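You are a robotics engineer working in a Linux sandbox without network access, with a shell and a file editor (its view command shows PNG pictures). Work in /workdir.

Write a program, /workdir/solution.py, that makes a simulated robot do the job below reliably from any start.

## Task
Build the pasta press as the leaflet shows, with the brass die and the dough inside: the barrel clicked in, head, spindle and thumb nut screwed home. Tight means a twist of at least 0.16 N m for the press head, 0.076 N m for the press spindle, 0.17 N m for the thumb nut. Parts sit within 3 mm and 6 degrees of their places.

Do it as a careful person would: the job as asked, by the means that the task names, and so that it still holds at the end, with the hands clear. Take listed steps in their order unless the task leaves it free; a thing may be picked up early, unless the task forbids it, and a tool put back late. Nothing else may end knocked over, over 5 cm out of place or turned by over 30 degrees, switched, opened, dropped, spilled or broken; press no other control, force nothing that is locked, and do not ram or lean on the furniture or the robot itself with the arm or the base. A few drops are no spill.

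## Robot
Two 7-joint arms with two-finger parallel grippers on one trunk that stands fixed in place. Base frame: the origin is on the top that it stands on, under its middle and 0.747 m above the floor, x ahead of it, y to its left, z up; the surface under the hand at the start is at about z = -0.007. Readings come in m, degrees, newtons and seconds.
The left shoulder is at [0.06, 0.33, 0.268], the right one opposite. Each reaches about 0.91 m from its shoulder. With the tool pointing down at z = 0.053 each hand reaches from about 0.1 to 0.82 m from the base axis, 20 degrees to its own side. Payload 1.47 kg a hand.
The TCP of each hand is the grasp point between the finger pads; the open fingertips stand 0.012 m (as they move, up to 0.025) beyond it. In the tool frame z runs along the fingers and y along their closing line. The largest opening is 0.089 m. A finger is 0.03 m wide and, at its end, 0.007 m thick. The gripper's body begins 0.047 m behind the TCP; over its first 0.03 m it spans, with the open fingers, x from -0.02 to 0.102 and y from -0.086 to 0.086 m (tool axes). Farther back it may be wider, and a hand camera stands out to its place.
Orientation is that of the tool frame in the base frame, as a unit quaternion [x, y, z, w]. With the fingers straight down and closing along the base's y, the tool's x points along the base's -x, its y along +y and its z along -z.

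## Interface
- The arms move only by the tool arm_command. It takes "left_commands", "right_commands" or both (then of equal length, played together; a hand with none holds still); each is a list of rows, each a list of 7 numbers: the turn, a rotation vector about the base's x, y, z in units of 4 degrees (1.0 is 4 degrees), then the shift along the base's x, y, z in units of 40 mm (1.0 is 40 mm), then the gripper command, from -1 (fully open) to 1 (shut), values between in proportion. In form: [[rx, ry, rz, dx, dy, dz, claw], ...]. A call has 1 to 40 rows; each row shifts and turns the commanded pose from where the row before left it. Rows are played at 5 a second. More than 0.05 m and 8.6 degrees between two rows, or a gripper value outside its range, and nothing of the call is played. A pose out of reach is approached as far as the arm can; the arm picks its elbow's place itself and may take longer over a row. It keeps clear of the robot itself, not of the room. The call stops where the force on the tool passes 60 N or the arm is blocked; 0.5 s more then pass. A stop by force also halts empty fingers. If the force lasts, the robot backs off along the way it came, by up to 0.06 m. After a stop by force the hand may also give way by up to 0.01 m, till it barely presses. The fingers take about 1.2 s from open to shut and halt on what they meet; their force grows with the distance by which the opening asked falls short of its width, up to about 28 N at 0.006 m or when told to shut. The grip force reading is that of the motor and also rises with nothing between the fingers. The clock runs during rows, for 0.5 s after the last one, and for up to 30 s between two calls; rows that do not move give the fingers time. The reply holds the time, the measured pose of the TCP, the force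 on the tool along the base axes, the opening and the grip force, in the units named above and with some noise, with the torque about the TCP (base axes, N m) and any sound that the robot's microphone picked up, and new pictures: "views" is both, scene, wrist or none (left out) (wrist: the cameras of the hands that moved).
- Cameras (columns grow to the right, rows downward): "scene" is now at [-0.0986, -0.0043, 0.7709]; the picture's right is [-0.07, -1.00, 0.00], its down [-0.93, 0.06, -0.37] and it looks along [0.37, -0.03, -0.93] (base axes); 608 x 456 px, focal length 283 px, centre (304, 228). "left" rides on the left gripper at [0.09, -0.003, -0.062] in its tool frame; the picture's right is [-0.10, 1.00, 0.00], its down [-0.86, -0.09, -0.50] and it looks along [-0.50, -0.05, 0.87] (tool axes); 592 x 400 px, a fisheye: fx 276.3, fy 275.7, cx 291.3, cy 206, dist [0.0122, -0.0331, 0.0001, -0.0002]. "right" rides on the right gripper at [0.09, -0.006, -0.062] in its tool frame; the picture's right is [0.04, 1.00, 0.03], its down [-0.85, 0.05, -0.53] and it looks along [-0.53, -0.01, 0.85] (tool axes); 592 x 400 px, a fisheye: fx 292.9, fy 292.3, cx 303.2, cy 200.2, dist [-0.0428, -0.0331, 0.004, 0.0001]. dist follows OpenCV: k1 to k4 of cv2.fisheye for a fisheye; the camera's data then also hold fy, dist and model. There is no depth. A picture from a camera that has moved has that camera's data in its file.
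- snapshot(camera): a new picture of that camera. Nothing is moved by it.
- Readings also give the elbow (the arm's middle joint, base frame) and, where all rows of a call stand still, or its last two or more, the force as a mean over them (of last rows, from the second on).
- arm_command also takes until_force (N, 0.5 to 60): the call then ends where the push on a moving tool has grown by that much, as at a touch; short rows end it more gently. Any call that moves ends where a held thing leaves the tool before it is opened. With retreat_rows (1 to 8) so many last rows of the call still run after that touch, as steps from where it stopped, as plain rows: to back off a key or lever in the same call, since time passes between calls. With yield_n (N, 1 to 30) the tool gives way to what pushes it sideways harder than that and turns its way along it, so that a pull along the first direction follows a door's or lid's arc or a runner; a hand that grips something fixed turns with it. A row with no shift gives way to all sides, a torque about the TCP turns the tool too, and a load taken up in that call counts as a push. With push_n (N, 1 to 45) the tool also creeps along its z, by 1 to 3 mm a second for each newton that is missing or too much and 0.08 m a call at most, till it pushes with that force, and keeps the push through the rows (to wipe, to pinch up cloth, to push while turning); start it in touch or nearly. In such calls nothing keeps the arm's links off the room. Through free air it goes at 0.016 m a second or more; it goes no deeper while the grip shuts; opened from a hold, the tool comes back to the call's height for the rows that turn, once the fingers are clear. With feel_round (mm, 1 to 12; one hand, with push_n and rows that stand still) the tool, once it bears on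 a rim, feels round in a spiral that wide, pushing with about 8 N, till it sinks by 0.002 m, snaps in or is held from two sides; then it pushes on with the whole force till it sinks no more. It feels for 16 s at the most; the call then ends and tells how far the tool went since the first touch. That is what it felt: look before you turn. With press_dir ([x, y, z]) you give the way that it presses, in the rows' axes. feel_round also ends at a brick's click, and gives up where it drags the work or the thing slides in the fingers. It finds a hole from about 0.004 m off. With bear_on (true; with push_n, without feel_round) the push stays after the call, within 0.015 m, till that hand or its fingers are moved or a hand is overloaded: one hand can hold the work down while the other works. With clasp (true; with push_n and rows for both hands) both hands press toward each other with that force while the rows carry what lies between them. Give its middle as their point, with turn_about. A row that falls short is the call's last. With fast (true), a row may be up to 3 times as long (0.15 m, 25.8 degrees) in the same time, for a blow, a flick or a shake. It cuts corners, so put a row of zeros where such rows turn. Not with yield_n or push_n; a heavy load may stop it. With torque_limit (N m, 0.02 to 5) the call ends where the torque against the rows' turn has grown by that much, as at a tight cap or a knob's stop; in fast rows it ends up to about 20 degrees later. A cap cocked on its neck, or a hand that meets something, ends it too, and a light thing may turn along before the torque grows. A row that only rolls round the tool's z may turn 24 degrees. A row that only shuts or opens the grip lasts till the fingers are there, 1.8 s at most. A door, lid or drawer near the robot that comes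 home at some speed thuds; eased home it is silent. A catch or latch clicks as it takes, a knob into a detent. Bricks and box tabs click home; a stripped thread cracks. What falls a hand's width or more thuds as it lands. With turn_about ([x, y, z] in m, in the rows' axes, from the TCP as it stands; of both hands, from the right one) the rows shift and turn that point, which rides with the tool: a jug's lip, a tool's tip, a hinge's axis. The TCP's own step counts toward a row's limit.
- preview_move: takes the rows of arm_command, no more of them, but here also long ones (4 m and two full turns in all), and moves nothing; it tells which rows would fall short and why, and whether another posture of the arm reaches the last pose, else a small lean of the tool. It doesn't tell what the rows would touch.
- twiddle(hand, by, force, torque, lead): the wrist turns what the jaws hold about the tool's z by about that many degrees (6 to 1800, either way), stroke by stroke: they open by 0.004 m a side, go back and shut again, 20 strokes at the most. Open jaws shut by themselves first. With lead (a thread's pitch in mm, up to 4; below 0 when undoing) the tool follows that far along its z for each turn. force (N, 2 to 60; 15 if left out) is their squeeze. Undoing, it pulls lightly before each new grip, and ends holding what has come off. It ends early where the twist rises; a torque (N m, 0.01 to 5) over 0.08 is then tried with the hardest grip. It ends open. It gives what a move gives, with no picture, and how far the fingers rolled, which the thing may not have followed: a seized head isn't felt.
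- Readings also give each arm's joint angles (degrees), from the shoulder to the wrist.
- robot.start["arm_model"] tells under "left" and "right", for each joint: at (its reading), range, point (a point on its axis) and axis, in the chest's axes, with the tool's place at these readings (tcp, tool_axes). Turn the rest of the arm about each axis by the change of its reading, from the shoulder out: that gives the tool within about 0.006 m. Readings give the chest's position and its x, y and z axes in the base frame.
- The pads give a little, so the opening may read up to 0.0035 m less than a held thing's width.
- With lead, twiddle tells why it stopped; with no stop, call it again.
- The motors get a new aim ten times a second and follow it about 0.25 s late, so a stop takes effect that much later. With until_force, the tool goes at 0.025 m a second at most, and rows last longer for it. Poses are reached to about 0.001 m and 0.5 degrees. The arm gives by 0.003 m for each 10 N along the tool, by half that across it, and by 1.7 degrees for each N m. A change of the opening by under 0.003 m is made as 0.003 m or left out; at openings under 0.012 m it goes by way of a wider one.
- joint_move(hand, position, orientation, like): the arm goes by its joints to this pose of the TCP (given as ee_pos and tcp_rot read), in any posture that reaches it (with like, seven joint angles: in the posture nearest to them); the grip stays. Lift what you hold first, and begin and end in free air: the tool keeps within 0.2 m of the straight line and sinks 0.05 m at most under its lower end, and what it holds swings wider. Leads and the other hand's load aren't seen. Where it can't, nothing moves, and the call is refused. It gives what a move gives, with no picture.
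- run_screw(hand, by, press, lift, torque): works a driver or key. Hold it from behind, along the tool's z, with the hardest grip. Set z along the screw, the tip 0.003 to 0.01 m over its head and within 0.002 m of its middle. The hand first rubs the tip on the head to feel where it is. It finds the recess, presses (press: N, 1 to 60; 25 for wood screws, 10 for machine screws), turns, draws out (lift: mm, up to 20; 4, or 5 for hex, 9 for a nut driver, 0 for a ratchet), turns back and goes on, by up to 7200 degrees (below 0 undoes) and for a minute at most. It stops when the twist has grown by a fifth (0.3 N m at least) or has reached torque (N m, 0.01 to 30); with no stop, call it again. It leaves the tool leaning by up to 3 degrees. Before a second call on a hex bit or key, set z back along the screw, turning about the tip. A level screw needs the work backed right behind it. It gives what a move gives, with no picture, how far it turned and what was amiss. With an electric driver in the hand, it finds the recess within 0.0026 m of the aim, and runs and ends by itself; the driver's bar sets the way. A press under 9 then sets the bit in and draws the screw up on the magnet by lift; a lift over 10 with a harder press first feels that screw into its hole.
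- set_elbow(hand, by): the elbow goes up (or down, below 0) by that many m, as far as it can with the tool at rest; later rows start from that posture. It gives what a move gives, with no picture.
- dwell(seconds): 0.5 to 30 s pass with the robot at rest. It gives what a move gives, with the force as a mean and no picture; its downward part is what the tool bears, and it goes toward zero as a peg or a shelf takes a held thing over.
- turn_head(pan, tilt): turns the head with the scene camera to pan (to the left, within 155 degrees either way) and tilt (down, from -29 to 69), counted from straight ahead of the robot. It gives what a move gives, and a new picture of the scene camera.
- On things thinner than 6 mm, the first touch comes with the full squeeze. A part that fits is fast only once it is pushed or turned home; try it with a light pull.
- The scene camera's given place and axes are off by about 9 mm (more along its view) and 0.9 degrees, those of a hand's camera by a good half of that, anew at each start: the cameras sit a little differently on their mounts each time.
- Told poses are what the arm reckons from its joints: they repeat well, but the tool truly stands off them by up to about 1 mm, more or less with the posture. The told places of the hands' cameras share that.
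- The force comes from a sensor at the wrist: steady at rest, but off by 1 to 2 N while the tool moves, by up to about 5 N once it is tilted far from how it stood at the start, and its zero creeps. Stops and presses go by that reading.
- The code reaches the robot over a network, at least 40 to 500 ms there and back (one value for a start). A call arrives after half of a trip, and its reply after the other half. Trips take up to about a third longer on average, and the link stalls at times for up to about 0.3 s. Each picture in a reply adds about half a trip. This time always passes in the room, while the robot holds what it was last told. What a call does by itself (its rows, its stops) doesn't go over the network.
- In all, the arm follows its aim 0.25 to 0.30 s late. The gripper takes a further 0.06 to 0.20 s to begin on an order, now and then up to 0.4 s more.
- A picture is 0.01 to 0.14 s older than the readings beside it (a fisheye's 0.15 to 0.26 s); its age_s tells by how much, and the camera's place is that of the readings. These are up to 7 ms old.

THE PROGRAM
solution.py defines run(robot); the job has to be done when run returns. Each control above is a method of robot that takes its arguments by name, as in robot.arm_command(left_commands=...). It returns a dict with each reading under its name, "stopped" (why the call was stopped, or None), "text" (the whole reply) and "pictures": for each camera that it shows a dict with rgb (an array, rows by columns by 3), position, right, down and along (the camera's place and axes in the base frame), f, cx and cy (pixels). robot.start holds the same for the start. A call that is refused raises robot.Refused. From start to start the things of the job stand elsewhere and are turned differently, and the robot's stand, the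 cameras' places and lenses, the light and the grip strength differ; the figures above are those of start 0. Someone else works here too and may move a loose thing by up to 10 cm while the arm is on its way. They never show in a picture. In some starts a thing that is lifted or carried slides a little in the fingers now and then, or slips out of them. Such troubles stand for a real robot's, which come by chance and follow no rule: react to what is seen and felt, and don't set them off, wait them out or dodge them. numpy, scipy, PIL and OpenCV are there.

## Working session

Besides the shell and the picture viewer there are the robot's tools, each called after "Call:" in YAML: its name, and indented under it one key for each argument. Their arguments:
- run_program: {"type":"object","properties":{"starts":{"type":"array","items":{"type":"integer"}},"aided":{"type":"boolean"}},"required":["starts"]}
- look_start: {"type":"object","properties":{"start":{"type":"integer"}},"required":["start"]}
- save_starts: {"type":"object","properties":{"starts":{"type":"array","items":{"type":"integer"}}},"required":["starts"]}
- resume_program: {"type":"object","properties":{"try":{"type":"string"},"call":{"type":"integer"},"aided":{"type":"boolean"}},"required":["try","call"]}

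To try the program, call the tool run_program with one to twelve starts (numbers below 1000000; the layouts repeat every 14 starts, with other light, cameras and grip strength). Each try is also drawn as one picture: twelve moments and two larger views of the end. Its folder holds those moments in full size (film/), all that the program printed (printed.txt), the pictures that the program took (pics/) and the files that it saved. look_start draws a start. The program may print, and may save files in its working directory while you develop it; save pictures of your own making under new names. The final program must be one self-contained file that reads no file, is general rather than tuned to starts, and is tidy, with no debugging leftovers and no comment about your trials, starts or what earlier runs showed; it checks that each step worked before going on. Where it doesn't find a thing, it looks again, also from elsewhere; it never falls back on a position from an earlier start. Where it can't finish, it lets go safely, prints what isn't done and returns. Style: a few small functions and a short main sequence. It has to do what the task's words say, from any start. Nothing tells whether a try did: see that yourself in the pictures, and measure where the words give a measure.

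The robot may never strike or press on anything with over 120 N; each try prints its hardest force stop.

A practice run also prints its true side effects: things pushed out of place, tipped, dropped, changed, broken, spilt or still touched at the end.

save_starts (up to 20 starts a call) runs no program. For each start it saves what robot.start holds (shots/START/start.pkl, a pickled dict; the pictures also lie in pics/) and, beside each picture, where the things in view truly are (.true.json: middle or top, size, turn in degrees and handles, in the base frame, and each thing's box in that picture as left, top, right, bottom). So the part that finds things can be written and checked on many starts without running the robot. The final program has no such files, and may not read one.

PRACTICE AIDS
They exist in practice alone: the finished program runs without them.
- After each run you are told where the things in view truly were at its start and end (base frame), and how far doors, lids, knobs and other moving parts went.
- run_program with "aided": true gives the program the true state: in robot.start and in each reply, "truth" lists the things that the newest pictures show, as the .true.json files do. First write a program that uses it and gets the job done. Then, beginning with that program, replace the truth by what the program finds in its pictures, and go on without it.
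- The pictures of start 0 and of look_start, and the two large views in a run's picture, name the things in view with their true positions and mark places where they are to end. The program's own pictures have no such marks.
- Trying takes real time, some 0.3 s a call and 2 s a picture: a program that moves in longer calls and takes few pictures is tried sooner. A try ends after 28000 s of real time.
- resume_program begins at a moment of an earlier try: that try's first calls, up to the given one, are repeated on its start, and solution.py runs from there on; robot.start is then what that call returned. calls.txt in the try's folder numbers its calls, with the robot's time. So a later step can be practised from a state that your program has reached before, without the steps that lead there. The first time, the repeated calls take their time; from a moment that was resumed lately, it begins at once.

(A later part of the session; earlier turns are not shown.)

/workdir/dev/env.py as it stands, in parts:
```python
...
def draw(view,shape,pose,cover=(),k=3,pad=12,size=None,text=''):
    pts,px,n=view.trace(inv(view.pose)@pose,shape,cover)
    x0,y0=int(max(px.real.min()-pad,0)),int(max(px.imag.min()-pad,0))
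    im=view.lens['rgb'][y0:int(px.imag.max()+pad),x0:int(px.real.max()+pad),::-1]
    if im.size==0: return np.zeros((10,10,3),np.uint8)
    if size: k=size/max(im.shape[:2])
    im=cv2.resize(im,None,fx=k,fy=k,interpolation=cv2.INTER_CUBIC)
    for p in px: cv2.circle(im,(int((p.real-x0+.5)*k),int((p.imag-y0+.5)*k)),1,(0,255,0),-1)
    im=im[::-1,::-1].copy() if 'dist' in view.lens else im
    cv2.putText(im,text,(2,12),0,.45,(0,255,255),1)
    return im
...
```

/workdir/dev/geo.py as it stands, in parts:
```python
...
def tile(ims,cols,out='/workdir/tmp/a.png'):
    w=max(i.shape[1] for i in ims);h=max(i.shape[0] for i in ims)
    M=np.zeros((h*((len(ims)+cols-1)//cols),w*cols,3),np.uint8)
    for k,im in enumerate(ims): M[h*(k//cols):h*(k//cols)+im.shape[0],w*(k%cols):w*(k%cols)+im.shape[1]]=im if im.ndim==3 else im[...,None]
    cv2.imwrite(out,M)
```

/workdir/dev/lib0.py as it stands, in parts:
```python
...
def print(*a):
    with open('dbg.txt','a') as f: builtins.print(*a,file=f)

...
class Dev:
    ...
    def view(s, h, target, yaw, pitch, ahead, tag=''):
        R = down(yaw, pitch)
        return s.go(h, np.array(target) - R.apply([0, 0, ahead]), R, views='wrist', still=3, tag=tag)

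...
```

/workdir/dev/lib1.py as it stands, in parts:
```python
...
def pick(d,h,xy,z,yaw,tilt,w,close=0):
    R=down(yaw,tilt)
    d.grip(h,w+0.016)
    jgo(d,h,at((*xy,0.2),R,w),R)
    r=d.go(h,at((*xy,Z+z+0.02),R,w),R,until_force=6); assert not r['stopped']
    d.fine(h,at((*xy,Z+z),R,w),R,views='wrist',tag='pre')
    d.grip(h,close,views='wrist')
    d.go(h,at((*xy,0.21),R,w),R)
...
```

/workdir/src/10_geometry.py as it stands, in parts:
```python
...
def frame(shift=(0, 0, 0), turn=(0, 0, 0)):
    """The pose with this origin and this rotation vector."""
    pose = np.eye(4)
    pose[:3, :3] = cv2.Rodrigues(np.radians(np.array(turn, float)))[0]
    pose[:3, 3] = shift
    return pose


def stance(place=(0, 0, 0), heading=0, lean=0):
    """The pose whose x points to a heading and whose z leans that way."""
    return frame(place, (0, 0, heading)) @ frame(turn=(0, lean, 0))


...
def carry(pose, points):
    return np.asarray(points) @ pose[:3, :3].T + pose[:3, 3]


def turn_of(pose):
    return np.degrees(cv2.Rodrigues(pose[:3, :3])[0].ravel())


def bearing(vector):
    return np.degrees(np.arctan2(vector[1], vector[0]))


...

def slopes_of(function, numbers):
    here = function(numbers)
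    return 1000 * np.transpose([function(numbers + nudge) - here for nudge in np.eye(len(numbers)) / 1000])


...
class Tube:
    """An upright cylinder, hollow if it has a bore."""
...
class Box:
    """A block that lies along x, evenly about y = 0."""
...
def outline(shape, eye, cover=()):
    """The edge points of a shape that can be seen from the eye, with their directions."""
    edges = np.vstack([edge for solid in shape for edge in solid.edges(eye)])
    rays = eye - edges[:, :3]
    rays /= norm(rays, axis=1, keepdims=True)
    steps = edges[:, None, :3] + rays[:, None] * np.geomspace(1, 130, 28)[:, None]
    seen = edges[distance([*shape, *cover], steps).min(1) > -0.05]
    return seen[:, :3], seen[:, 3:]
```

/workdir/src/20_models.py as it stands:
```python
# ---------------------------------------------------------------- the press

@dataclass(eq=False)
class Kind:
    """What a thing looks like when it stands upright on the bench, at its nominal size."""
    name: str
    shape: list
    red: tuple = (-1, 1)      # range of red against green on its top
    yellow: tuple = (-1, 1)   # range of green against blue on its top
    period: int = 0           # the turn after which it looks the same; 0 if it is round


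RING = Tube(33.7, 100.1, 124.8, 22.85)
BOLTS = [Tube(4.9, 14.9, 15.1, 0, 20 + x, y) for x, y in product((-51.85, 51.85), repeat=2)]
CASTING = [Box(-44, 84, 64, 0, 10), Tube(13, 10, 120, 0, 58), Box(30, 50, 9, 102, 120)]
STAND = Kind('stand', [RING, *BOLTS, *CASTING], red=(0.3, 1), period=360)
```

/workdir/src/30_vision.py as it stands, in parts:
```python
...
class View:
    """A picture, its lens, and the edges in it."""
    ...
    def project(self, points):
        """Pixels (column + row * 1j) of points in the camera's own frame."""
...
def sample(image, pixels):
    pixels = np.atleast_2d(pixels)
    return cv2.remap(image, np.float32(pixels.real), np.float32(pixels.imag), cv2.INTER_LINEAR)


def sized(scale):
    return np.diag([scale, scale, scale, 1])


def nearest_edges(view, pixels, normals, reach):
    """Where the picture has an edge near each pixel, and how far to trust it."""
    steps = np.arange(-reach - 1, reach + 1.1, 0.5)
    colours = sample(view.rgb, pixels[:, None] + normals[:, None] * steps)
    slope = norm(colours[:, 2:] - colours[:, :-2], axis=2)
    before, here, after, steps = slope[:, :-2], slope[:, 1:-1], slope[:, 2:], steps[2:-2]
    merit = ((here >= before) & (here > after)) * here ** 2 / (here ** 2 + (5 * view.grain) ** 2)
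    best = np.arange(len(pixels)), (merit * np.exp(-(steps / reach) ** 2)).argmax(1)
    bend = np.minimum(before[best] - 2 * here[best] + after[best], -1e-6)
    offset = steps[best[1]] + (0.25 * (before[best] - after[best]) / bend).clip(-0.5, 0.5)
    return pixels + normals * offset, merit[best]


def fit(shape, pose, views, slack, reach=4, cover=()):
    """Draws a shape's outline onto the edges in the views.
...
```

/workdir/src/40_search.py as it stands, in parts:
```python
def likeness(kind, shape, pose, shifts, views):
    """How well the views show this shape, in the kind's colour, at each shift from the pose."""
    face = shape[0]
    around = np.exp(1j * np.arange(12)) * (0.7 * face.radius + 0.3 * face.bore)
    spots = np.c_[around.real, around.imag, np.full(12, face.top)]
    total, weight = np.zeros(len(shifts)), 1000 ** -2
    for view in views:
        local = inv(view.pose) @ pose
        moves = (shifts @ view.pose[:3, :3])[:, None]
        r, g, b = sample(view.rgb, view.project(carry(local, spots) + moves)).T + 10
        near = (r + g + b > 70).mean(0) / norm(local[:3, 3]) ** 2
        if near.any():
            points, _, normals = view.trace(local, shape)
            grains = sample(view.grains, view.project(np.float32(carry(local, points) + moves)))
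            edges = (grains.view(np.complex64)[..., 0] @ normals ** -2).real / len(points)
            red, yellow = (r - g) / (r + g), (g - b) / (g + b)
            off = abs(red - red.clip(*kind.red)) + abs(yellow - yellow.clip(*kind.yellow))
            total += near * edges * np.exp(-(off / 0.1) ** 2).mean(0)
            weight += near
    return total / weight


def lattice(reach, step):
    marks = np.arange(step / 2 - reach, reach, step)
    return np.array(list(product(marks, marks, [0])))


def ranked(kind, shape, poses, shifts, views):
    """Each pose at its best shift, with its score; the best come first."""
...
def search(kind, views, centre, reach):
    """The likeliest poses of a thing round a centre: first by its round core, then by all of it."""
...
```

Call:
run_program:
  starts: [112,127,100,101,102,145,105,120,150,109,110,111]
  aided: true

```text
start 112: the program ran to its end; ended at 165 s after 86 calls; force stops 0; side effects: none; picture: runs/027_start112/film.png
truly, at the start (base frame, m): brass die middle [0.109, 0.192, 0.002], turned -119.0 degrees; pasta dough middle [0.329, 0.203, 0.011], turned -66.0 degrees; press piston middle [0.27, 0.114, 0.004], turned -62.0 degrees; press crank middle [0.053, -0.2, 0.017], turned -90.0 degrees; press barrel middle [0.322, 0.007, 0.039], turned -89.0 degrees; press head middle [0.159, -0.15, 0.008], turned -77.0 degrees; press spindle middle [0.285, -0.176, 0.052], turned -122.0 degrees; thumb nut middle [0.188, -0.299, 0.001], turned -53.0 degrees; pasta press leaflet middle [0.5, -0.026, 0.125], turned -97.0 degrees; spindle block middle [0.285, -0.176, 0.01], turned -122.0 degrees; dowel middle [0.295, 0.411, 0.016], turned 178.0 degrees
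truly, at the end (base frame, m): brass die middle [0.109, 0.192, 0.002], turned -119.0 degrees; pasta dough middle [0.329, 0.203, 0.011], turned -66.0 degrees; press piston middle [0.27, 0.114, 0.004], turned -62.0 degrees; press crank middle [0.053, -0.2, 0.017], turned -90.0 degrees; press barrel middle [0.322, 0.007, 0.039], turned -89.0 degrees; press head middle [0.159, -0.15, 0.008], turned -77.0 degrees; press spindle middle [0.285, -0.176, 0.052], turned -122.0 degrees; thumb nut middle [0.188, -0.299, 0.001], turned -53.0 degrees; spindle block middle [0.285, -0.176, 0.01], turned -122.0 degrees; mill paddle middle [0.265, -0.468, 0.041], turned -62.0 degrees; pasta press leaflet middle [0.5, -0.026, 0.125], turned -97.0 degrees; sieve disk middle [0.125, -0.479, 0.005], turned -92.0 degrees

start 127: the program ran to its end; ended at 94 s after 43 calls; force stops 0; side effects: none; picture: runs/027_start127/film.png
truly, at the start (base frame, m): brass die middle [0.426, 0.126, -0.001], turned 68.0 degrees; pasta dough middle [0.296, 0.342, 0.008], turned 45.0 degrees; press piston middle [0.431, 0.247, 0.001], turned 20.0 degrees; press crank middle [0.71, 0.399, 0.013], turned 25.0 degrees; press barrel middle [0.404, 0.327, 0.032], turned 70.0 degrees; press head middle [0.638, 0.262, 0.005], turned 68.0 degrees; press spindle middle [0.6, 0.458, 0.044], turned 17.0 degrees; thumb nut middle [0.511, 0.496, -0.001], turned 38.0 degrees; pasta press leaflet middle [0.379, 0.604, 0.121], turned 42.0 degrees
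truly, at the end (base frame, m): brass die middle [0.426, 0.126, -0.001], turned 68.0 degrees; pasta dough middle [0.296, 0.342, 0.008], turned 45.0 degrees; press piston middle [0.431, 0.247, 0.001], turned 20.0 degrees; press crank middle [0.71, 0.399, 0.013], turned 25.0 degrees; press barrel middle [0.404, 0.327, 0.032], turned 70.0 degrees; press head middle [0.638, 0.262, 0.005], turned 68.0 degrees; press spindle middle [0.6, 0.458, 0.044], turned 17.0 degrees; thumb nut middle [0.511, 0.496, -0.001], turned 38.0 degrees; spindle block middle [0.6, 0.458, 0.007], turned 17.0 degrees; pasta press leaflet middle [0.379, 0.604, 0.121], turned 42.0 degrees; rack head middle [0.226, -0.149, 0.003], turned 133.0 degrees; mill paddle middle [0.774, 0.695, 0.037], turned 73.0 degrees; sieve disk middle [0.88, 0.602, 0.003], turned 43.0 degrees

start 100: the program ran to its end; ended at 183 s after 85 calls; force stops 0; side effects: none; picture: runs/027_start100/film.png
truly, at the start (base frame, m): brass die middle [0.084, 0.201, 0.0], turned -66.0 degrees; pasta dough middle [0.272, 0.149, 0.01], turned -81.0 degrees; press piston middle [0.2, 0.201, 0.002], turned -96.0 degrees; press crank middle [0.057, -0.145, 0.016], turned -97.0 degrees; press barrel middle [0.24, 0.072, 0.037], turned -75.0 degrees; press head middle [0.14, -0.166, 0.007], turned -97.0 degrees; press spindle middle [0.271, -0.179, 0.05], turned -83.0 degrees; thumb nut middle [0.13, -0.268, 0.0], turned -107.0 degrees; dowel middle [0.299, 0.414, 0.013], turned -4.0 degrees; dowel middle [0.255, 0.417, 0.013], turned -4.0 degrees; pasta press leaflet middle [0.486, -0.022, 0.12], turned -101.0 degrees; dowel middle [0.21, 0.42, 0.013], turned -4.0 degrees; dowel rest middle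 [0.233, 0.418, 0.002], turned -94.0 degrees; dowel middle [0.165, 0.422, 0.013], turned -4.0 degrees; spindle block middle [0.271, -0.179, 0.009], turned -83.0 degrees; drying rack leaflet middle [0.536, 0.694, 0.12], turned -94.0 degrees
truly, at the end (base frame, m): brass die middle [0.084, 0.201, 0.0], turned -66.0 degrees; pasta dough middle [0.272, 0.149, 0.01], turned -81.0 degrees; press piston middle [0.2, 0.201, 0.002], turned -96.0 degrees; press crank middle [0.057, -0.145, 0.016], turned -97.0 degrees; press barrel middle [0.24, 0.072, 0.037], turned -75.0 degrees; press head middle [0.14, -0.166, 0.007], turned -97.0 degrees; press spindle middle [0.271, -0.179, 0.05], turned -83.0 degrees; thumb nut middle [0.13, -0.268, 0.0], turned -107.0 degrees; spindle block middle [0.271, -0.179, 0.009], turned -83.0 degrees; mill paddle middle [0.241, -0.464, 0.04], turned -64.0 degrees; pasta press leaflet middle [0.486, -0.022, 0.12], turned -101.0 degrees; sieve disk middle [0.101, -0.47, 0.004], turned -94.0 degrees

start 101: the program ran to its end; ended at 165 s after 87 calls; force stops 0; side effects: none; picture: runs/027_start101/film.png
truly, at the start (base frame, m): brass die middle [0.112, 0.221, 0.008], turned -66.0 degrees; pasta dough middle [0.348, 0.178, 0.017], turned -124.0 degrees; press piston middle [0.188, 0.217, 0.01], turned -115.0 degrees; press crank middle [0.049, -0.202, 0.022], turned -73.0 degrees; press barrel middle [0.213, 0.089, 0.042], turned -38.0 degrees; press head middle [0.144, -0.17, 0.014], turned -82.0 degrees; press spindle middle [0.253, -0.141, 0.055], turned -105.0 degrees; thumb nut middle [0.225, -0.271, 0.007], turned -66.0 degrees; pasta press leaflet middle [0.431, -0.152, 0.125], turned -88.0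 degrees; dowel middle [0.29, 0.421, 0.023], turned 177.0 degrees; dowel middle [0.242, 0.424, 0.023], turned 177.0 degrees; mill paddle middle [0.233, -0.457, 0.045], turned -63.0 degrees; dowel rest middle [0.216, 0.425, 0.011], turned -93.0 degrees; dowel middle [0.193, 0.426, 0.023], turned 177.0 degrees; drying rack leaflet middle [0.515, 0.704, 0.125], turned -93.0 degrees; spindle block middle [0.253, -0.141, 0.016], turned -105.0 degrees
truly, at the end (base frame, m): brass die middle [0.112, 0.221, 0.008], turned -66.0 degrees; pasta dough middle [0.348, 0.178, 0.017], turned -124.0 degrees; press piston middle [0.188, 0.217, 0.01], turned -115.0 degrees; press crank middle [0.049, -0.202, 0.022], turned -73.0 degrees; press barrel middle [0.213, 0.089, 0.042], turned -38.0 degrees; press head middle [0.144, -0.17, 0.014], turned -82.0 degrees; press spindle middle [0.253, -0.141, 0.055], turned -105.0 degrees; thumb nut middle [0.225, -0.271, 0.007], turned -66.0 degrees; pasta press leaflet middle [0.431, -0.152, 0.125], turned -88.0 degrees; spindle block middle [0.253, -0.141, 0.016], turned -105.0 degrees; mill paddle middle [0.233, -0.457, 0.045], turned -63.0 degrees; sieve disk middle [0.092, -0.465, 0.012], turned -93.0 degrees

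start 102: the program ran to its end; ended at 181 s after 86 calls; force stops 0; side effects: none; picture: runs/027_start102/film.png
truly, at the start (base frame, m): brass die middle [0.231, 0.067, -0.002], turned -105.0 degrees; pasta dough middle [0.312, 0.098, 0.006], turned -121.0 degrees; press piston middle [0.187, 0.231, -0.001], turned -68.0 degrees; press crank middle [0.075, -0.216, 0.011], turned -62.0 degrees; press barrel middle [0.118, 0.014, 0.03], turned -71.0 degrees; press head middle [0.17, -0.175, 0.003], turned -120.0 degrees; press spindle middle [0.263, -0.205, 0.041], turned -119.0 degrees; thumb nut middle [0.078, -0.135, -0.003], turned -117.0 degrees; pasta press leaflet middle [0.445, -0.149, 0.126], turned -97.0 degrees; dowel middle [0.3, 0.411, 0.011], turned -4.0 degrees; spindle block middle [0.263, -0.205, 0.005], turned -119.0 degrees; dowel middle [0.256, 0.414, 0.011], turned -4.0 degrees; dowel middle [0.212, 0.417, 0.011], turned -4.0 degrees; dowel rest middle [0.235, 0.415, 0.0], turned -94.0 degrees; dowel middle [0.168, 0.42, 0.011], turned -4.0 degrees
truly, at the end (base frame, m): brass die middle [0.231, 0.067, -0.002], turned -105.0 degrees; pasta dough middle [0.312, 0.098, 0.006], turned -121.0 degrees; press piston middle [0.187, 0.231, -0.001], turned -68.0 degrees; press crank middle [0.075, -0.216, 0.011], turned -62.0 degrees; press barrel middle [0.118, 0.014, 0.03], turned -71.0 degrees; press head middle [0.17, -0.175, 0.003], turned -120.0 degrees; press spindle middle [0.263, -0.205, 0.041], turned -119.0 degrees; thumb nut middle [0.078, -0.135, -0.003], turned -117.0 degrees; pasta press leaflet middle [0.445, -0.149, 0.126], turned -97.0 degrees; spindle block middle [0.263, -0.205, 0.005], turned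 -119.0 degrees; mill paddle middle [0.243, -0.467, 0.037], turned -64.0 degrees; sieve disk middle [0.102, -0.473, 0.002], turned -94.0 degrees

start 145: the program ran to its end; ended at 93 s after 45 calls; force stops 0; side effects: none; picture: runs/027_start145/film.png
truly, at the start (base frame, m): brass die middle [0.465, 0.124, -0.001], turned 56.0 degrees; pasta dough middle [0.229, 0.347, 0.008], turned 25.0 degrees; press piston middle [0.334, 0.263, 0.001], turned 33.0 degrees; press crank middle [0.624, 0.312, 0.014], turned 82.0 degrees; press barrel middle [0.369, 0.428, 0.035], turned 64.0 degrees; press head middle [0.593, 0.473, 0.005], turned 47.0 degrees; press spindle middle [0.556, 0.563, 0.048], turned 40.0 degrees; thumb nut middle [0.64, 0.589, -0.002], turned 52.0 degrees; pasta press leaflet middle [0.294, 0.642, 0.127], turned 47.0 degrees; spindle block middle [0.556, 0.563, 0.007], turned 40.0 degrees; steel die middle [0.486, 0.223, -0.001], turned 68.0 degrees
truly, at the end (base frame, m): brass die middle [0.465, 0.124, -0.001], turned 56.0 degrees; pasta dough middle [0.229, 0.347, 0.008], turned 25.0 degrees; press piston middle [0.334, 0.263, 0.001], turned 33.0 degrees; press crank middle [0.624, 0.312, 0.014], turned 82.0 degrees; press barrel middle [0.369, 0.428, 0.035], turned 64.0 degrees; press head middle [0.593, 0.473, 0.005], turned 47.0 degrees; press spindle middle [0.556, 0.563, 0.048], turned 40.0 degrees; thumb nut middle [0.64, 0.589, -0.002], turned 52.0 degrees; spindle block middle [0.556, 0.563, 0.007], turned 40.0 degrees; rack head middle [0.263, -0.128, 0.003], turned 138.0 degrees; mill paddle middle [0.732, 0.763, 0.037], turned 78.0 degrees; sieve disk middle [0.845, 0.68, 0.003], turned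 48.0 degrees

start 105: the program ran to its end; ended at 189 s after 85 calls; force stops 0; side effects: none; picture: runs/027_start105/film.png
truly, at the start (base frame, m): brass die middle [0.064, 0.191, 0.006], turned -107.0 degrees; pasta dough middle [0.304, 0.184, 0.015], turned -104.0 degrees; press piston middle [0.182, 0.203, 0.008], turned -74.0 degrees; press crank middle [0.012, -0.116, 0.021], turned -76.0 degrees; press barrel middle [0.224, 0.068, 0.042], turned -79.0 degrees; press head middle [0.152, -0.168, 0.012], turned -85.0 degrees; press spindle middle [0.291, -0.196, 0.055], turned -84.0 degrees; thumb nut middle [0.212, -0.234, 0.005], turned -94.0 degrees; pasta press leaflet middle [0.481, 0.017, 0.126], turned -92.0 degrees; spindle block middle [0.291, -0.196, 0.014], turned -84.0 degrees; dowel middle [0.274, 0.423, 0.019], turned -179.0 degrees; dowel middle [0.23, 0.422, 0.019], turned -179.0 degrees; dowel middle [0.183, 0.421, 0.019], turned 1.0 degrees; dowel rest middle [0.206, 0.422, 0.008], turned -89.0 degrees; dowel middle [0.14, 0.421, 0.019], turned -179.0 degrees
truly, at the end (base frame, m): brass die middle [0.064, 0.191, 0.006], turned -107.0 degrees; pasta dough middle [0.304, 0.184, 0.015], turned -104.0 degrees; press piston middle [0.182, 0.203, 0.008], turned -74.0 degrees; press crank middle [0.012, -0.116, 0.021], turned -76.0 degrees; press barrel middle [0.224, 0.068, 0.042], turned -79.0 degrees; press head middle [0.152, -0.168, 0.012], turned -85.0 degrees; press spindle middle [0.291, -0.196, 0.055], turned -84.0 degrees; thumb nut middle [0.212, -0.234, 0.005], turned -94.0 degrees; spindle block middle [0.291, -0.196, 0.014], turned -84.0 degrees; mill paddle middle [0.282, -0.457, 0.046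], turned -59.0 degrees; sieve disk middle [0.142, -0.474, 0.009], turned -89.0 degrees; pasta press leaflet middle [0.481, 0.017, 0.126], turned -92.0 degrees

start 120: the program ran to its end; ended at 162 s after 86 calls; force stops 0; side effects: none; picture: runs/027_start120/film.png
truly, at the start (base frame, m): brass die middle [0.032, 0.186, 0.003], turned -112.0 degrees; pasta dough middle [0.378, 0.098, 0.012], turned -89.0 degrees; press piston middle [0.1, 0.208, 0.005], turned -108.0 degrees; press crank middle [0.06, -0.117, 0.018], turned -70.0 degrees; press barrel middle [0.206, 0.084, 0.039], turned -74.0 degrees; press head middle [0.141, -0.179, 0.009], turned -108.0 degrees; press spindle middle [0.318, -0.166, 0.052], turned -109.0 degrees; thumb nut middle [0.229, -0.271, 0.002], turned -110.0 degrees; pasta press leaflet middle [0.513, 0.024, 0.127], turned -97.0 degrees; dowel middle [0.316, 0.392, 0.016], turned 173.0 degrees; dowel middle [0.271, 0.397, 0.016], turned 173.0 degrees; spindle block middle [0.318, -0.166, 0.011], turned -109.0 degrees; dowel middle [0.226, 0.402, 0.016], turned 173.0 degrees; dowel rest middle [0.247, 0.4, 0.005], turned -97.0 degrees; dowel middle [0.181, 0.407, 0.016], turned 173.0 degrees; steel die middle [0.097, 0.1, 0.003], turned -77.0 degrees
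truly, at the end (base frame, m): brass die middle [0.032, 0.186, 0.003], turned -112.0 degrees; pasta dough middle [0.378, 0.098, 0.012], turned -89.0 degrees; press piston middle [0.1, 0.208, 0.005], turned -108.0 degrees; press crank middle [0.06, -0.117, 0.018], turned -70.0 degrees; press barrel middle [0.206, 0.084, 0.039], turned -74.0 degrees; press head middle [0.141, -0.179, 0.009], turned -108.0 degrees; press spindle middle [0.318, -0.166, 0.052], turned -109.0 degrees; thumb nut middle [0.229, -0.271, 0.002], turned -110.0 degrees; spindle block middle [0.318, -0.166, 0.011], turned -109.0 degrees; mill paddle middle [0.212, -0.482, 0.042], turned -67.0 degrees; sieve disk middle [0.071, -0.481, 0.006], turned -97.0 degrees

start 150: the program ran to its end; ended at 86 s after 39 calls; force stops 0; side effects: none; picture: runs/027_start150/film.png
truly, at the start (base frame, m): brass die middle [0.494, 0.088, 0.001], turned 40.0 degrees; pasta dough middle [0.348, 0.266, 0.011], turned 32.0 degrees; press piston middle [0.427, 0.154, 0.003], turned 15.0 degrees; press crank middle [0.757, 0.372, 0.017], turned 44.0 degrees; press barrel middle [0.425, 0.308, 0.038], turned 55.0 degrees; press head middle [0.626, 0.29, 0.007], turned 6.0 degrees; press spindle middle [0.629, 0.437, 0.052], turned 73.0 degrees; thumb nut middle [0.666, 0.517, 0.0], turned 14.0 degrees; pasta press leaflet middle [0.394, 0.597, 0.12], turned 62.0 degrees; rack head middle [0.262, -0.148, 0.005], turned 134.0 degrees
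truly, at the end (base frame, m): brass die middle [0.494, 0.088, 0.001], turned 40.0 degrees; pasta dough middle [0.348, 0.266, 0.011], turned 32.0 degrees; press piston middle [0.427, 0.154, 0.003], turned 15.0 degrees; press crank middle [0.757, 0.372, 0.017], turned 44.0 degrees; press barrel middle [0.425, 0.308, 0.038], turned 55.0 degrees; press head middle [0.626, 0.29, 0.007], turned 6.0 degrees; press spindle middle [0.629, 0.437, 0.052], turned 73.0 degrees; thumb nut middle [0.666, 0.517, 0.0], turned 14.0 degrees; spindle block middle [0.629, 0.437, 0.01], turned 73.0 degrees; pasta press leaflet middle [0.394, 0.597, 0.12], turned 62.0 degrees; steel die middle [0.508, 0.187, 0.001], turned 64.0 degrees; rack head middle [0.262, -0.148, 0.005], turned 134.0 degrees; rack knob middle [0.136, -0.104, 0.011], turned 44.0 degrees

start 109: the program ran to its end; ended at 183 s after 85 calls; force stops 0; side effects: none; picture: runs/027_start109/film.png
truly, at the start (base frame, m): brass die middle [0.023, 0.209, 0.003], turned -121.0 degrees; pasta dough middle [0.206, 0.1, 0.012], turned -114.0 degrees; press piston middle [0.256, 0.238, 0.005], turned -71.0 degrees; press crank middle [0.071, -0.135, 0.018], turned -88.0 degrees; press barrel middle [0.322, 0.034, 0.038], turned -24.0 degrees; press head middle [0.135, -0.008, 0.009], turned -85.0 degrees; press spindle middle [0.185, -0.147, 0.05], turned -62.0 degrees; thumb nut middle [0.326, -0.18, 0.003], turned -111.0 degrees; pasta press leaflet middle [0.476, 0.08, 0.125], turned -88.0 degrees; dowel middle [0.259, 0.445, 0.017], turned -177.0 degrees; dowel middle [0.213, 0.442, 0.017], turned -177.0 degrees; dowel middle [0.165, 0.44, 0.017], turned 3.0 degrees; dowel rest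 middle [0.189, 0.441, 0.006], turned -87.0 degrees
truly, at the end (base frame, m): brass die middle [0.023, 0.209, 0.003], turned -121.0 degrees; pasta dough middle [0.206, 0.1, 0.012], turned -114.0 degrees; press piston middle [0.256, 0.238, 0.005], turned -71.0 degrees; press crank middle [0.071, -0.135, 0.018], turned -88.0 degrees; press barrel middle [0.322, 0.034, 0.038], turned -24.0 degrees; press head middle [0.135, -0.008, 0.009], turned -85.0 degrees; press spindle middle [0.185, -0.147, 0.05], turned -62.0 degrees; thumb nut middle [0.326, -0.18, 0.003], turned -111.0 degrees; spindle block middle [0.185, -0.147, 0.011], turned -62.0 degrees; mill paddle middle [0.3, -0.435, 0.044], turned -57.0 degrees; sieve disk middle [0.161, -0.457, 0.006], turned -87.0 degrees

start 110: the program ran to its end; ended at 93 s after 43 calls; force stops 0; side effects: none; picture: runs/027_start110/film.png
truly, at the start (base frame, m): brass die middle [0.397, 0.121, 0.0], turned 34.0 degrees; pasta dough middle [0.317, 0.375, 0.009], turned 63.0 degrees; press piston middle [0.348, 0.309, 0.002], turned 27.0 degrees; press crank middle [0.636, 0.44, 0.015], turned 22.0 degrees; press barrel middle [0.51, 0.279, 0.036], turned 68.0 degrees; press head middle [0.554, 0.487, 0.006], turned 30.0 degrees; press spindle middle [0.515, 0.562, 0.048], turned 48.0 degrees; thumb nut middle [0.467, 0.52, -0.001], turned 53.0 degrees; pasta press leaflet middle [0.344, 0.629, 0.128], turned 41.0 degrees; spindle block middle [0.515, 0.562, 0.008], turned 48.0 degrees
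truly, at the end (base frame, m): brass die middle [0.397, 0.121, 0.0], turned 34.0 degrees; pasta dough middle [0.317, 0.375, 0.009], turned 63.0 degrees; press piston middle [0.348, 0.309, 0.002], turned 27.0 degrees; press crank middle [0.636, 0.44, 0.015], turned 22.0 degrees; press barrel middle [0.51, 0.279, 0.036], turned 68.0 degrees; press head middle [0.554, 0.487, 0.006], turned 30.0 degrees; press spindle middle [0.515, 0.562, 0.048], turned 48.0 degrees; thumb nut middle [0.467, 0.52, -0.001], turned 53.0 degrees; spindle block middle [0.515, 0.562, 0.008], turned 48.0 degrees; pasta press leaflet middle [0.344, 0.629, 0.128], turned 41.0 degrees; mill paddle middle [0.694, 0.752, 0.038], turned 77.0 degrees; rack head middle [0.208, -0.129, 0.003], turned 137.0 degrees; sieve disk middle [0.806, 0.667, 0.003], turned 47.0 degrees

start 111: the program ran to its end; ended at 88 s after 40 calls; force stops 0; side effects: none; picture: runs/027_start111/film.png
truly, at the start (base frame, m): brass die middle [0.177, -0.073, -0.001], turned -77.0 degrees; pasta dough middle [0.258, -0.152, 0.008], turned -80.0 degrees; press piston middle [0.091, -0.159, 0.001], turned -66.0 degrees; press crank middle [0.054, -0.484, 0.014], turned -89.0 degrees; press barrel middle [0.227, -0.243, 0.034], turned -55.0 degrees; press head middle [0.187, -0.507, 0.005], turned -62.0 degrees; press spindle middle [0.285, -0.456, 0.047], turned -107.0 degrees; thumb nut middle [0.156, -0.607, -0.001], turned -75.0 degrees; sieve disk middle [0.182, -0.81, 0.002], turned -84.0 degrees; dowel middle [0.225, 0.094, 0.012], turned 6.0 degrees; mill paddle middle [0.319, -0.781, 0.04], turned -54.0 degrees; cross bar middle [0.084, -0.981, 0.0], turned 6.0 degrees; dowel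 middle [0.182, 0.09, 0.012], turned 6.0 degrees; pasta press leaflet middle [0.485, -0.391, 0.135], turned -73.0 degrees
truly, at the end (base frame, m): brass die middle [0.177, -0.073, -0.001], turned -77.0 degrees; pasta dough middle [0.258, -0.152, 0.008], turned -80.0 degrees; press piston middle [0.091, -0.159, 0.001], turned -66.0 degrees; press crank middle [0.054, -0.484, 0.014], turned -89.0 degrees; press barrel middle [0.227, -0.243, 0.034], turned -55.0 degrees; press head middle [0.187, -0.507, 0.005], turned -62.0 degrees; press spindle middle [0.285, -0.456, 0.047], turned -107.0 degrees; thumb nut middle [0.156, -0.607, -0.001], turned -75.0 degrees; drying rack leaflet middle [0.413, 0.411, 0.135], turned -84.0 degrees; spindle block middle [0.285, -0.456, 0.007], turned -107.0 degrees; pasta press leaflet middle [0.485, -0.391, 0.135], turned -73.0 degrees; mill paddle middle [0.319, -0.781, 0.04], turned -54.0 degrees; dowel middle [0.225, 0.094, 0.012], turned 6.0 degrees; rack knob middle [0.081, 0.235, 0.008], turned -84.0 degrees; sieve disk middle [0.182, -0.81, 0.002], turned -84.0 degrees; dowel middle [0.182, 0.09, 0.012], turned 6.0 degrees
```

```bash
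cd /workdir; grep -i 'refus\|prev\|no ik\|real\|stop\|reach\|error' runs/027_*/dbg.txt | cut -c1-220
```

```text
runs/027_start100/dbg.txt:real 170 cpu 15
runs/027_start101/dbg.txt:real 149 cpu 12
runs/027_start102/dbg.txt:real 147 cpu 14
runs/027_start105/dbg.txt:real 159 cpu 15
runs/027_start109/dbg.txt:real 161 cpu 12
runs/027_start110/dbg.txt:real 101 cpu 13
runs/027_start111/dbg.txt:29 can_move PREVIEW right hand would fall short: row 3 (row 3: the arm would meet the robot's body; short by 0.037 m and 0.0 degrees; no clear posture reaches the last pose from here; it does wi
runs/027_start111/dbg.txt:real 76 cpu 11
runs/027_start112/dbg.txt:real 153 cpu 13
runs/027_start120/dbg.txt:83 travel REFUSED it found no way there; nothing moved
runs/027_start120/dbg.txt:real 153 cpu 14
runs/027_start127/dbg.txt:real 103 cpu 12
runs/027_start145/dbg.txt:real 98 cpu 11
runs/027_start150/dbg.txt:no ik -20 -190 320 90 -10
runs/027_start150/dbg.txt:no ik -20 -190 320 -90 -10
runs/027_start150/dbg.txt:real 99 cpu 11
```

```bash
cd /workdir
tail -9 runs/027_start120/dbg.txt | cut -c1-200; cat >> dev/env.py <<'EOF'
cv2.setNumThreads(1)
from multiprocessing import Pool
def pmap(f,xs):
    with Pool(2) as P: return P.map(f,xs,1)
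def load(d):
    L=pickle.load(open(d+'/log.pkl','rb')); T={}
    for r in L:
        for t in r.get('truth',[]): T.setdefault(t['name'],t)
    return L,T
SURV=sorted(glob.glob('/workdir/runs/02[67]_*'))
EOF
export OMP_NUM_THREADS=1; cat > tmp/t9.py <<'EOF'
exec(open('/workdir/dev/env.py').read())
M=[RING,*BOLTS]
def one(d):
    L,T=load(d); out={}
    S=T['press spindle']['size'][2]/.098; z0=1000*np.mean([T[n]['foot_top_z'][0] for n in ('brass die','press barrel','press head','thumb nut','press piston')])
    txt=[]
    for h in ('left','right'):
        R=[r for r in L if 'vp' in r and h in r['pictures']]
        if not R: continue
        views=[View(r['pictures'][h]) for r in R]
        c=frame((*np.array(R[0][h+'_ee_pos'][:2])*1000,-5))
        sc,pose=search(STAND,views[:3],c,60)[0]; mount=np.eye(4); qs=[]
        for shape,cov,reach,vs in ((STAND.shape,(),12,views[:3]),(STAND.shape,(),12,views),(M,CASTING,6,views),(M,CASTING,4,views),(M,CASTING,2,views)):
            pose,m,q=fit(shape,pose,vs,[10,10,10,0,0,5,.05,5,5,5,.5,.5,.5],reach,cov)
            for v in views: v.pose=v.pose@m
            mount=mount@m; qs.append(q)
        out[h]=pose,mount
        s=norm(pose[:,0])
        txt.append('%s %s %.2f'%(d[-8:],h[0],sc)+' q%.2f'%q+' xy %6.1f %6.1f yaw %6.1f  S %.3f dS %.3f dz0 %.1f dzring %.1f'%(*pose[:2,3],bearing(pose[:,0]),S,s-S,pose[2,3]-z0,pose[2,3]-z0+124.8*(s-S))+f' {mount[:3,3].round(1)} {turn_of(mount)}')
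    return out,txt
R=pmap(one,SURV)
for o,t in R: print('\n'.join(t))
pickle.dump({d:r[0] for d,r in zip(SURV,R)},open('/workdir/tmp/cals.pkl','wb'))
EOF
python3 tmp/t9.py
```

```text
78 look/rest l t148 (204.7 138.8 320.0 h-142.8 t-10.1) F 0.67 0.15 0.51 w88.8 0.1 q 49 -46 -4 135 6 91 -96 L22
79 travel l t153 (205.0 139.0 320.5 h37.4 t-10.0) F -0.5 -0.1 -0.3 w88.8 0.1 q 54 -46 5 135 -5 91 95 
80 look/rest l t154 (205.1 139.1 320.5 h37.2 t-10.1) F -0.57 -0.15 -0.41 w88.8 0.1 q 54 -46 5 135 -5 91 95 L23
81 travel l t156 (204.9 -52.6 320.2 h-8.9 t0.1) F 0.3 -0.6 0.2 w88.8 0.1 q 64 -13 4 111 1 81 59 
82 look/rest l t157 (204.9 -52.2 319.9 h-8.8 t0.1) F 0.2 -0.53 0.14 w88.8 0.0 q 64 -13 4 112 1 81 59 L24
83 travel REFUSED it found no way there; nothing moved
84 travel l t161 (165.6 -238.5 319.8 h-169.4 t-9.9) F 0.3 0.4 0.4 w88.8 0.1 q 73 22 2 69 9 89 -94 
85 look/rest l t162 (165.5 -238.6 320.0 h-169.3 t-9.9) F 0.35 0.42 0.37 w88.8 0.0 q 73 22 2 69 9 89 -94 L25
real 153 cpu 14
_start10 l 0.29 q0.81 xy  526.1  356.1 yaw  134.1  S 1.082 dS 0.003 dz0 -0.3 dzring 0.0 [ 2.  -0.1 -4.4] [-0.193  -0.3522 -0.5462]
6_start6 r 0.14 q0.47 xy  195.0 -361.5 yaw    6.9  S 1.041 dS 0.001 dz0 6.3 dzring 6.4 [-1.7  1.3  7.4] [ 0.4107  0.0176 -0.4181]
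6_start9 l 0.22 q0.40 xy  211.0   -7.4 yaw   -0.4  S 1.031 dS -0.007 dz0 1.4 dzring 0.6 [-1.1  1.9 -0.5] [ 0.5702 -0.0142  0.1613]
6_start9 r 0.21 q0.77 xy  206.0  -11.7 yaw   -0.2  S 1.031 dS -0.001 dz0 0.3 dzring 0.1 [5.3 3.4 4. ] [-0.0355 -0.8285  0.5046]
start100 l 0.19 q0.79 xy  199.1  -26.9 yaw   -3.8  S 1.061 dS 0.000 dz0 -0.9 dzring -0.8 [ 2.5 -3.5 -4.3] [ 0.203  -0.2311  0.2213]
start100 r 0.17 q0.77 xy  198.8  -26.0 yaw   -3.7  S 1.061 dS -0.002 dz0 -0.7 dzring -0.9 [ -3.3  -7.4 -10.4] [-0.715  -0.4814  0.1812]
start101 l 0.16 q0.76 xy  187.1  -19.3 yaw   -3.4  S 1.000 dS 0.007 dz0 -2.9 dzring -2.0 [ 1.9 -2.5  4.4] [0.5703 0.2222 0.1775]
start101 r 0.19 q0.78 xy  186.7  -19.4 yaw   -3.1  S 1.000 dS 0.005 dz0 -1.1 dzring -0.5 [2.5 1.6 5.6] [-0.3804  0.0764 -0.3229]
start102 l 0.16 q0.80 xy  202.8  -29.9 yaw   -4.0  S 0.929 dS 0.004 dz0 -0.7 dzring -0.1 [ 2.  -3.6 -3.3] [-0.2228 -0.1144 -0.3868]
start102 r 0.18 q0.81 xy  202.6  -29.3 yaw   -3.8  S 0.929 dS 0.002 dz0 -0.2 dzring 0.1 [ 0.  -5.8 13.4] [-0.2098  0.1629 -0.2235]
start105 l 0.17 q0.79 xy  206.2  -23.5 yaw    0.6  S 1.051 dS -0.000 dz0 0.0 dzring 0.0 [-2.2  3.3 -5.8] [-0.6451 -0.0468 -0.0703]
start105 r 0.19 q0.77 xy  205.8  -23.2 yaw    0.7  S 1.051 dS -0.002 dz0 -0.1 dzring -0.3 [-0.8  1.5  5.7] [0.043  0.2225 0.3417]
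start109 l 0.20 q0.34 xy  206.4   -9.4 yaw    4.5  S 1.000 dS -0.012 dz0 6.7 dzring 5.2 [-2.   7.6 -0.1] [ 0.924   0.1733 -0.9178]
start109 r 0.25 q0.78 xy  207.9   -3.8 yaw    2.9  S 1.000 dS 0.000 dz0 0.9 dzring 0.9 [ 1.7 -2.   5.2] [ 0.5503  0.0827 -0.039 ]
start110 l 0.24 q0.79 xy  448.4  386.5 yaw  136.6  S 1.031 dS 0.001 dz0 -0.6 dzring -0.4 [-1.7 -3.2  2.5] [ 0.1413 -0.7456  0.0894]
start111 r 0.34 q0.75 xy  204.1 -355.8 yaw    6.1  S 1.010 dS 0.006 dz0 -0.1 dzring 0.7 [ 2.8 -5.5  2.3] [-0.2912 -0.0604  0.1002]
start112 l 0.21 q0.78 xy  205.5  -31.3 yaw   -1.5  S 1.061 dS 0.002 dz0 0.4 dzring 0.7 [-0.8  0.  -2.9] [-0.5467 -0.3726 -0.0505]
start112 r 0.19 q0.30 xy  208.2  -33.1 yaw   -2.2  S 1.061 dS -0.068 dz0 -10.2 dzring -18.7 [-5.3 -3.4 17.4] [0.4661 1.0695 0.3403]
start120 l 0.35 q0.80 xy  190.9  -41.9 yaw   -6.8  S 1.041 dS 0.007 dz0 -0.3 dzring 0.6 [ 2.8 -2.9 -2.8] [-0.1639 -0.136   0.2078]
start120 r 0.20 q0.47 xy  187.7  -44.1 yaw   -6.8  S 1.041 dS -0.005 dz0 10.9 dzring 10.3 [-7.1  5.2 -9.9] [-0.6877  0.0778  0.5188]
start127 l 0.22 q0.80 xy  500.8  349.7 yaw  132.7  S 0.949 dS 0.004 dz0 -0.7 dzring -0.1 [-4.9 -2.9 -5.6] [-0.0731  0.0142 -0.1286]
start145 l 0.21 q0.79 xy  492.6  392.3 yaw  137.8  S 1.051 dS -0.002 dz0 -1.3 dzring -1.5 [-0.8 -7.9  7.8] [-0.294   0.0639  0.0663]
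start150 l 0.18 q0.32 xy  527.3  354.6 yaw  130.5  S 1.082 dS -0.064 dz0 6.1 dzring -1.9 [-3.4  3.6 -4.7] [ 0.31   -0.0975  0.7278]
```

```bash
cd /workdir && python3 - <<'EOF'
p='src/30_vision.py'; s=open(p).read()
s=s.replace('''def nearest_edges(view, pixels, normals, reach):
    """Where the picture has an edge near each pixel, and how far to trust it."""
''','''def agreement(view, pixels, normals):
    """For each row of pixels: how well the picture's edges there lie across the normals."""
    grains = sample(view.grains, pixels).view(np.complex64)[..., 0]
    return (grains @ normals ** -2).real / len(normals)


def nearest_edges(view, pixels, normals, reach):
    """Where the picture has an edge near each pixel of an outline, and how far to trust it."""
    if reach > 4:
        shifts = lattice(reach, 1.5) @ (1, 1j, 0)
        pixels = pixels + shifts[agreement(view, pixels + shifts[:, None], normals).argmax()]
        reach = 3 + reach // 5
''')
open(p,'w').write(s)
p='src/40_search.py'; s=open(p).read()
s=s.replace('''            grains = sample(view.grains, view.project(np.float32(carry(local, points) + moves)))
            edges = (grains.view(np.complex64)[..., 0] @ normals ** -2).real / len(points)
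''','''            edges = agreement(view, view.project(np.float32(carry(local, points) + moves)), normals)
''')
lat='''def lattice(reach, step):
    marks = np.arange(step / 2 - reach, reach, step)
    return np.array(list(product(marks, marks, [0])))


'''
s=s.replace(lat,''); open(p,'w').write(s)
p='src/10_geometry.py'; s=open(p).read()
s=s.replace('def slopes_of',lat+'def slopes_of').replace("np.geomspace(1, 130, 28)","np.geomspace(1, 130, 36)"); open(p,'w').write(s)
EOF
sed -i "s/' q%.2f'%q+/' q'+str(np.round(qs,2))+/; s/+f' {mount.*$/)/" tmp/t9.py; export OMP_NUM_THREADS=1; time python3 tmp/t9.py
```

```text
_start10 l 0.29 q[0.75 0.74 0.81 0.81 0.81] xy  526.1  356.1 yaw  134.1  S 1.082 dS 0.003 dz0 -0.3 dzring 0.1
6_start6 r 0.15 q[0.71 0.64 0.74 0.74 0.74] xy  194.9 -356.9 yaw    6.3  S 1.041 dS -0.005 dz0 3.5 dzring 2.8
6_start9 l 0.22 q[0.71 0.7  0.78 0.78 0.78] xy  206.2  -10.4 yaw   -0.1  S 1.031 dS 0.000 dz0 0.2 dzring 0.3
6_start9 r 0.21 q[0.72 0.71 0.78 0.78 0.78] xy  206.0  -11.7 yaw   -0.2  S 1.031 dS -0.001 dz0 0.3 dzring 0.2
start100 l 0.20 q[0.72 0.72 0.81 0.81 0.81] xy  199.1  -26.9 yaw   -3.8  S 1.061 dS 0.000 dz0 -0.9 dzring -0.8
start100 r 0.17 q[0.69 0.7  0.78 0.78 0.78] xy  198.8  -26.0 yaw   -3.7  S 1.061 dS -0.002 dz0 -0.7 dzring -0.9
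start101 l 0.16 q[0.71 0.69 0.77 0.77 0.77] xy  187.1  -19.3 yaw   -3.4  S 1.000 dS 0.007 dz0 -2.9 dzring -2.0
start101 r 0.20 q[0.7  0.7  0.78 0.78 0.78] xy  186.7  -19.4 yaw   -3.1  S 1.000 dS 0.005 dz0 -1.1 dzring -0.5
start102 l 0.16 q[0.38 0.71 0.8  0.8  0.8 ] xy  202.8  -29.9 yaw   -4.0  S 0.929 dS 0.004 dz0 -0.7 dzring -0.1
start102 r 0.19 q[0.73 0.74 0.81 0.81 0.81] xy  202.6  -29.3 yaw   -3.8  S 0.929 dS 0.002 dz0 -0.2 dzring 0.0
start105 l 0.17 q[0.74 0.73 0.8  0.8  0.8 ] xy  206.2  -23.5 yaw    0.6  S 1.051 dS -0.000 dz0 0.0 dzring 0.0
start105 r 0.19 q[0.7  0.69 0.79 0.79 0.79] xy  205.8  -23.2 yaw    0.7  S 1.051 dS -0.002 dz0 -0.1 dzring -0.3
start109 l 0.20 q[0.72 0.7  0.78 0.78 0.78] xy  207.9   -4.1 yaw    2.9  S 1.000 dS 0.003 dz0 0.0 dzring 0.4
start109 r 0.27 q[0.7  0.71 0.79 0.79 0.79] xy  207.9   -3.8 yaw    2.9  S 1.000 dS 0.000 dz0 0.8 dzring 0.8
start110 l 0.24 q[0.71 0.69 0.8  0.8  0.8 ] xy  448.4  386.5 yaw  136.6  S 1.031 dS 0.001 dz0 -0.6 dzring -0.4
start111 r 0.35 q[0.67 0.66 0.76 0.76 0.76] xy  204.1 -355.8 yaw    6.1  S 1.010 dS 0.006 dz0 -0.1 dzring 0.6
start112 l 0.21 q[0.71 0.71 0.8  0.79 0.79] xy  205.5  -31.3 yaw   -1.5  S 1.061 dS 0.002 dz0 0.4 dzring 0.7
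start112 r 0.19 q[0.32 0.71 0.79 0.79 0.79] xy  205.4  -31.5 yaw   -1.5  S 1.061 dS 0.003 dz0 -0.5 dzring -0.2
start120 l 0.36 q[0.73 0.73 0.81 0.81 0.81] xy  190.9  -41.9 yaw   -6.8  S 1.041 dS 0.007 dz0 -0.3 dzring 0.6
start120 r 0.21 q[0.7  0.7  0.79 0.79 0.79] xy  191.4  -41.5 yaw   -6.4  S 1.041 dS 0.006 dz0 -0.2 dzring 0.5
start127 l 0.23 q[0.73 0.71 0.81 0.81 0.81] xy  500.8  349.7 yaw  132.7  S 0.949 dS 0.004 dz0 -0.7 dzring -0.1
start145 l 0.22 q[0.75 0.71 0.8  0.8  0.8 ] xy  492.6  392.3 yaw  137.8  S 1.051 dS -0.002 dz0 -1.3 dzring -1.5
start150 l 0.18 q[0.46 0.68 0.77 0.77 0.77] xy  527.3  355.9 yaw  133.9  S 1.082 dS -0.002 dz0 -0.8 dzring -1.1
real	1m18.949s
user	2m28.839s
sys	0m1.123s
```

```bash
cd /workdir
python3 - <<'EOF'
p='src/20_models.py'; s=open(p).read().rstrip()+'\n'
s+='''BARREL = Kind('barrel', [Tube(21.5, 0, 85, 18.5), Box(21, 31, 4.5, 34, 46), Box(-31, -21, 4.5, 34, 46)], period=180)
DIE = Kind('brass die', [Tube(18, 0, 16)])
SPARE = Kind('steel die', [Tube(18, 0, 16)])
DOUGH = Kind('dough', [Tube(17, 0, 34)])
PISTON = Kind('piston', [Tube(18, 0, 20)])
HEAD = Kind('head', [Tube(26, 0, 21, 7.4), Tube(13, 21, 28, 7.4)])
SPINDLE = Kind('spindle', [Tube(13, 63, 79), Tube(6.5, 6, 63), Box(-4.5, 4.5, 4.5, 79, 90), Tube(2.7, 90, 104), Box(-30, 30, 30, 0, 32)], period=90)
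CRANK = Kind('crank', [Tube(12, 6, 45), Box(-86, -64, 11, 0, 10), Box(-64, 0, 8.5, 0, 6)], period=360)
NUT = Kind('thumb nut', [Tube(12.5, 0, 15, 2.9)])
KINDS = [BARREL, DIE, SPARE, DOUGH, PISTON, HEAD, SPINDLE, CRANK, NUT]


'''
open(p,'w').write(s)
EOF
cat >> dev/env.py <<'EOF'
TN={'barrel':'press barrel','dough':'pasta dough','piston':'press piston','head':'press head','spindle':'press spindle','crank':'press crank'}
def true_pose(kind,T,stand):
    t=T.get(TN.get(kind.name,kind.name))
    if t is None: return None
    S=norm(stand[:,0]); P=stance((t['centre'][0]*1e3,t['centre'][1]*1e3,stand[2,3]),t['yaw'])@sized(S)
    return P@frame((37,0,0)) if kind is CRANK else P
def survey_views(d,hands=('left','right'),pick=lambda vp:True):
    L,T=load(d); C=pickle.load(open('/workdir/tmp/cals.pkl','rb'))[d]
    V=[]
    for h in hands:
        for r in L:
            if h in C and 'vp' in r and h in r['pictures'] and pick(r['vp']):
                v=View(r['pictures'][h],C[h][1]); v.vp=r['vp']; v.h=h; V.append(v)
    return V,T,C
EOF
cat > tmp/t10.py <<'EOF'
exec(open('/workdir/dev/env.py').read())
ims=[]
for d in SURV[::2]:
    V,T,C=survey_views(d); stand=list(C.values())[0][0]
    for k in KINDS:
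        P=true_pose(k,T,stand)
        if P is None: ims+=[np.zeros((9,9,3),np.uint8)]*2; continue
        c=[]
        for v in V:
            l=carry(inv(v.pose),P[:3,3]+(0,0,20)); px=v.project(l)
            if 60<px.real<530 and 30<px.imag<260: c.append((norm(l),v))
        c.sort(key=lambda e:e[0])
        for dist,v in (c[0],c[len(c)//2]): ims.append(draw(v,k.shape,P,pad=6,size=105,text='%d'%dist))
tile(ims,18)
EOF
sed -i 's/for p in px: cv2.circle(im,(int((p.real-x0+.5)\*k),int((p.imag-y0+.5)\*k)),1,/for p in px: cv2.circle(im,(int((p.real-x0+.5)*k),int((p.imag-y0+.5)*k)),int(len(im)>200),/' dev/env.py; python3 tmp/t10.py
```

```text
(no output)
```

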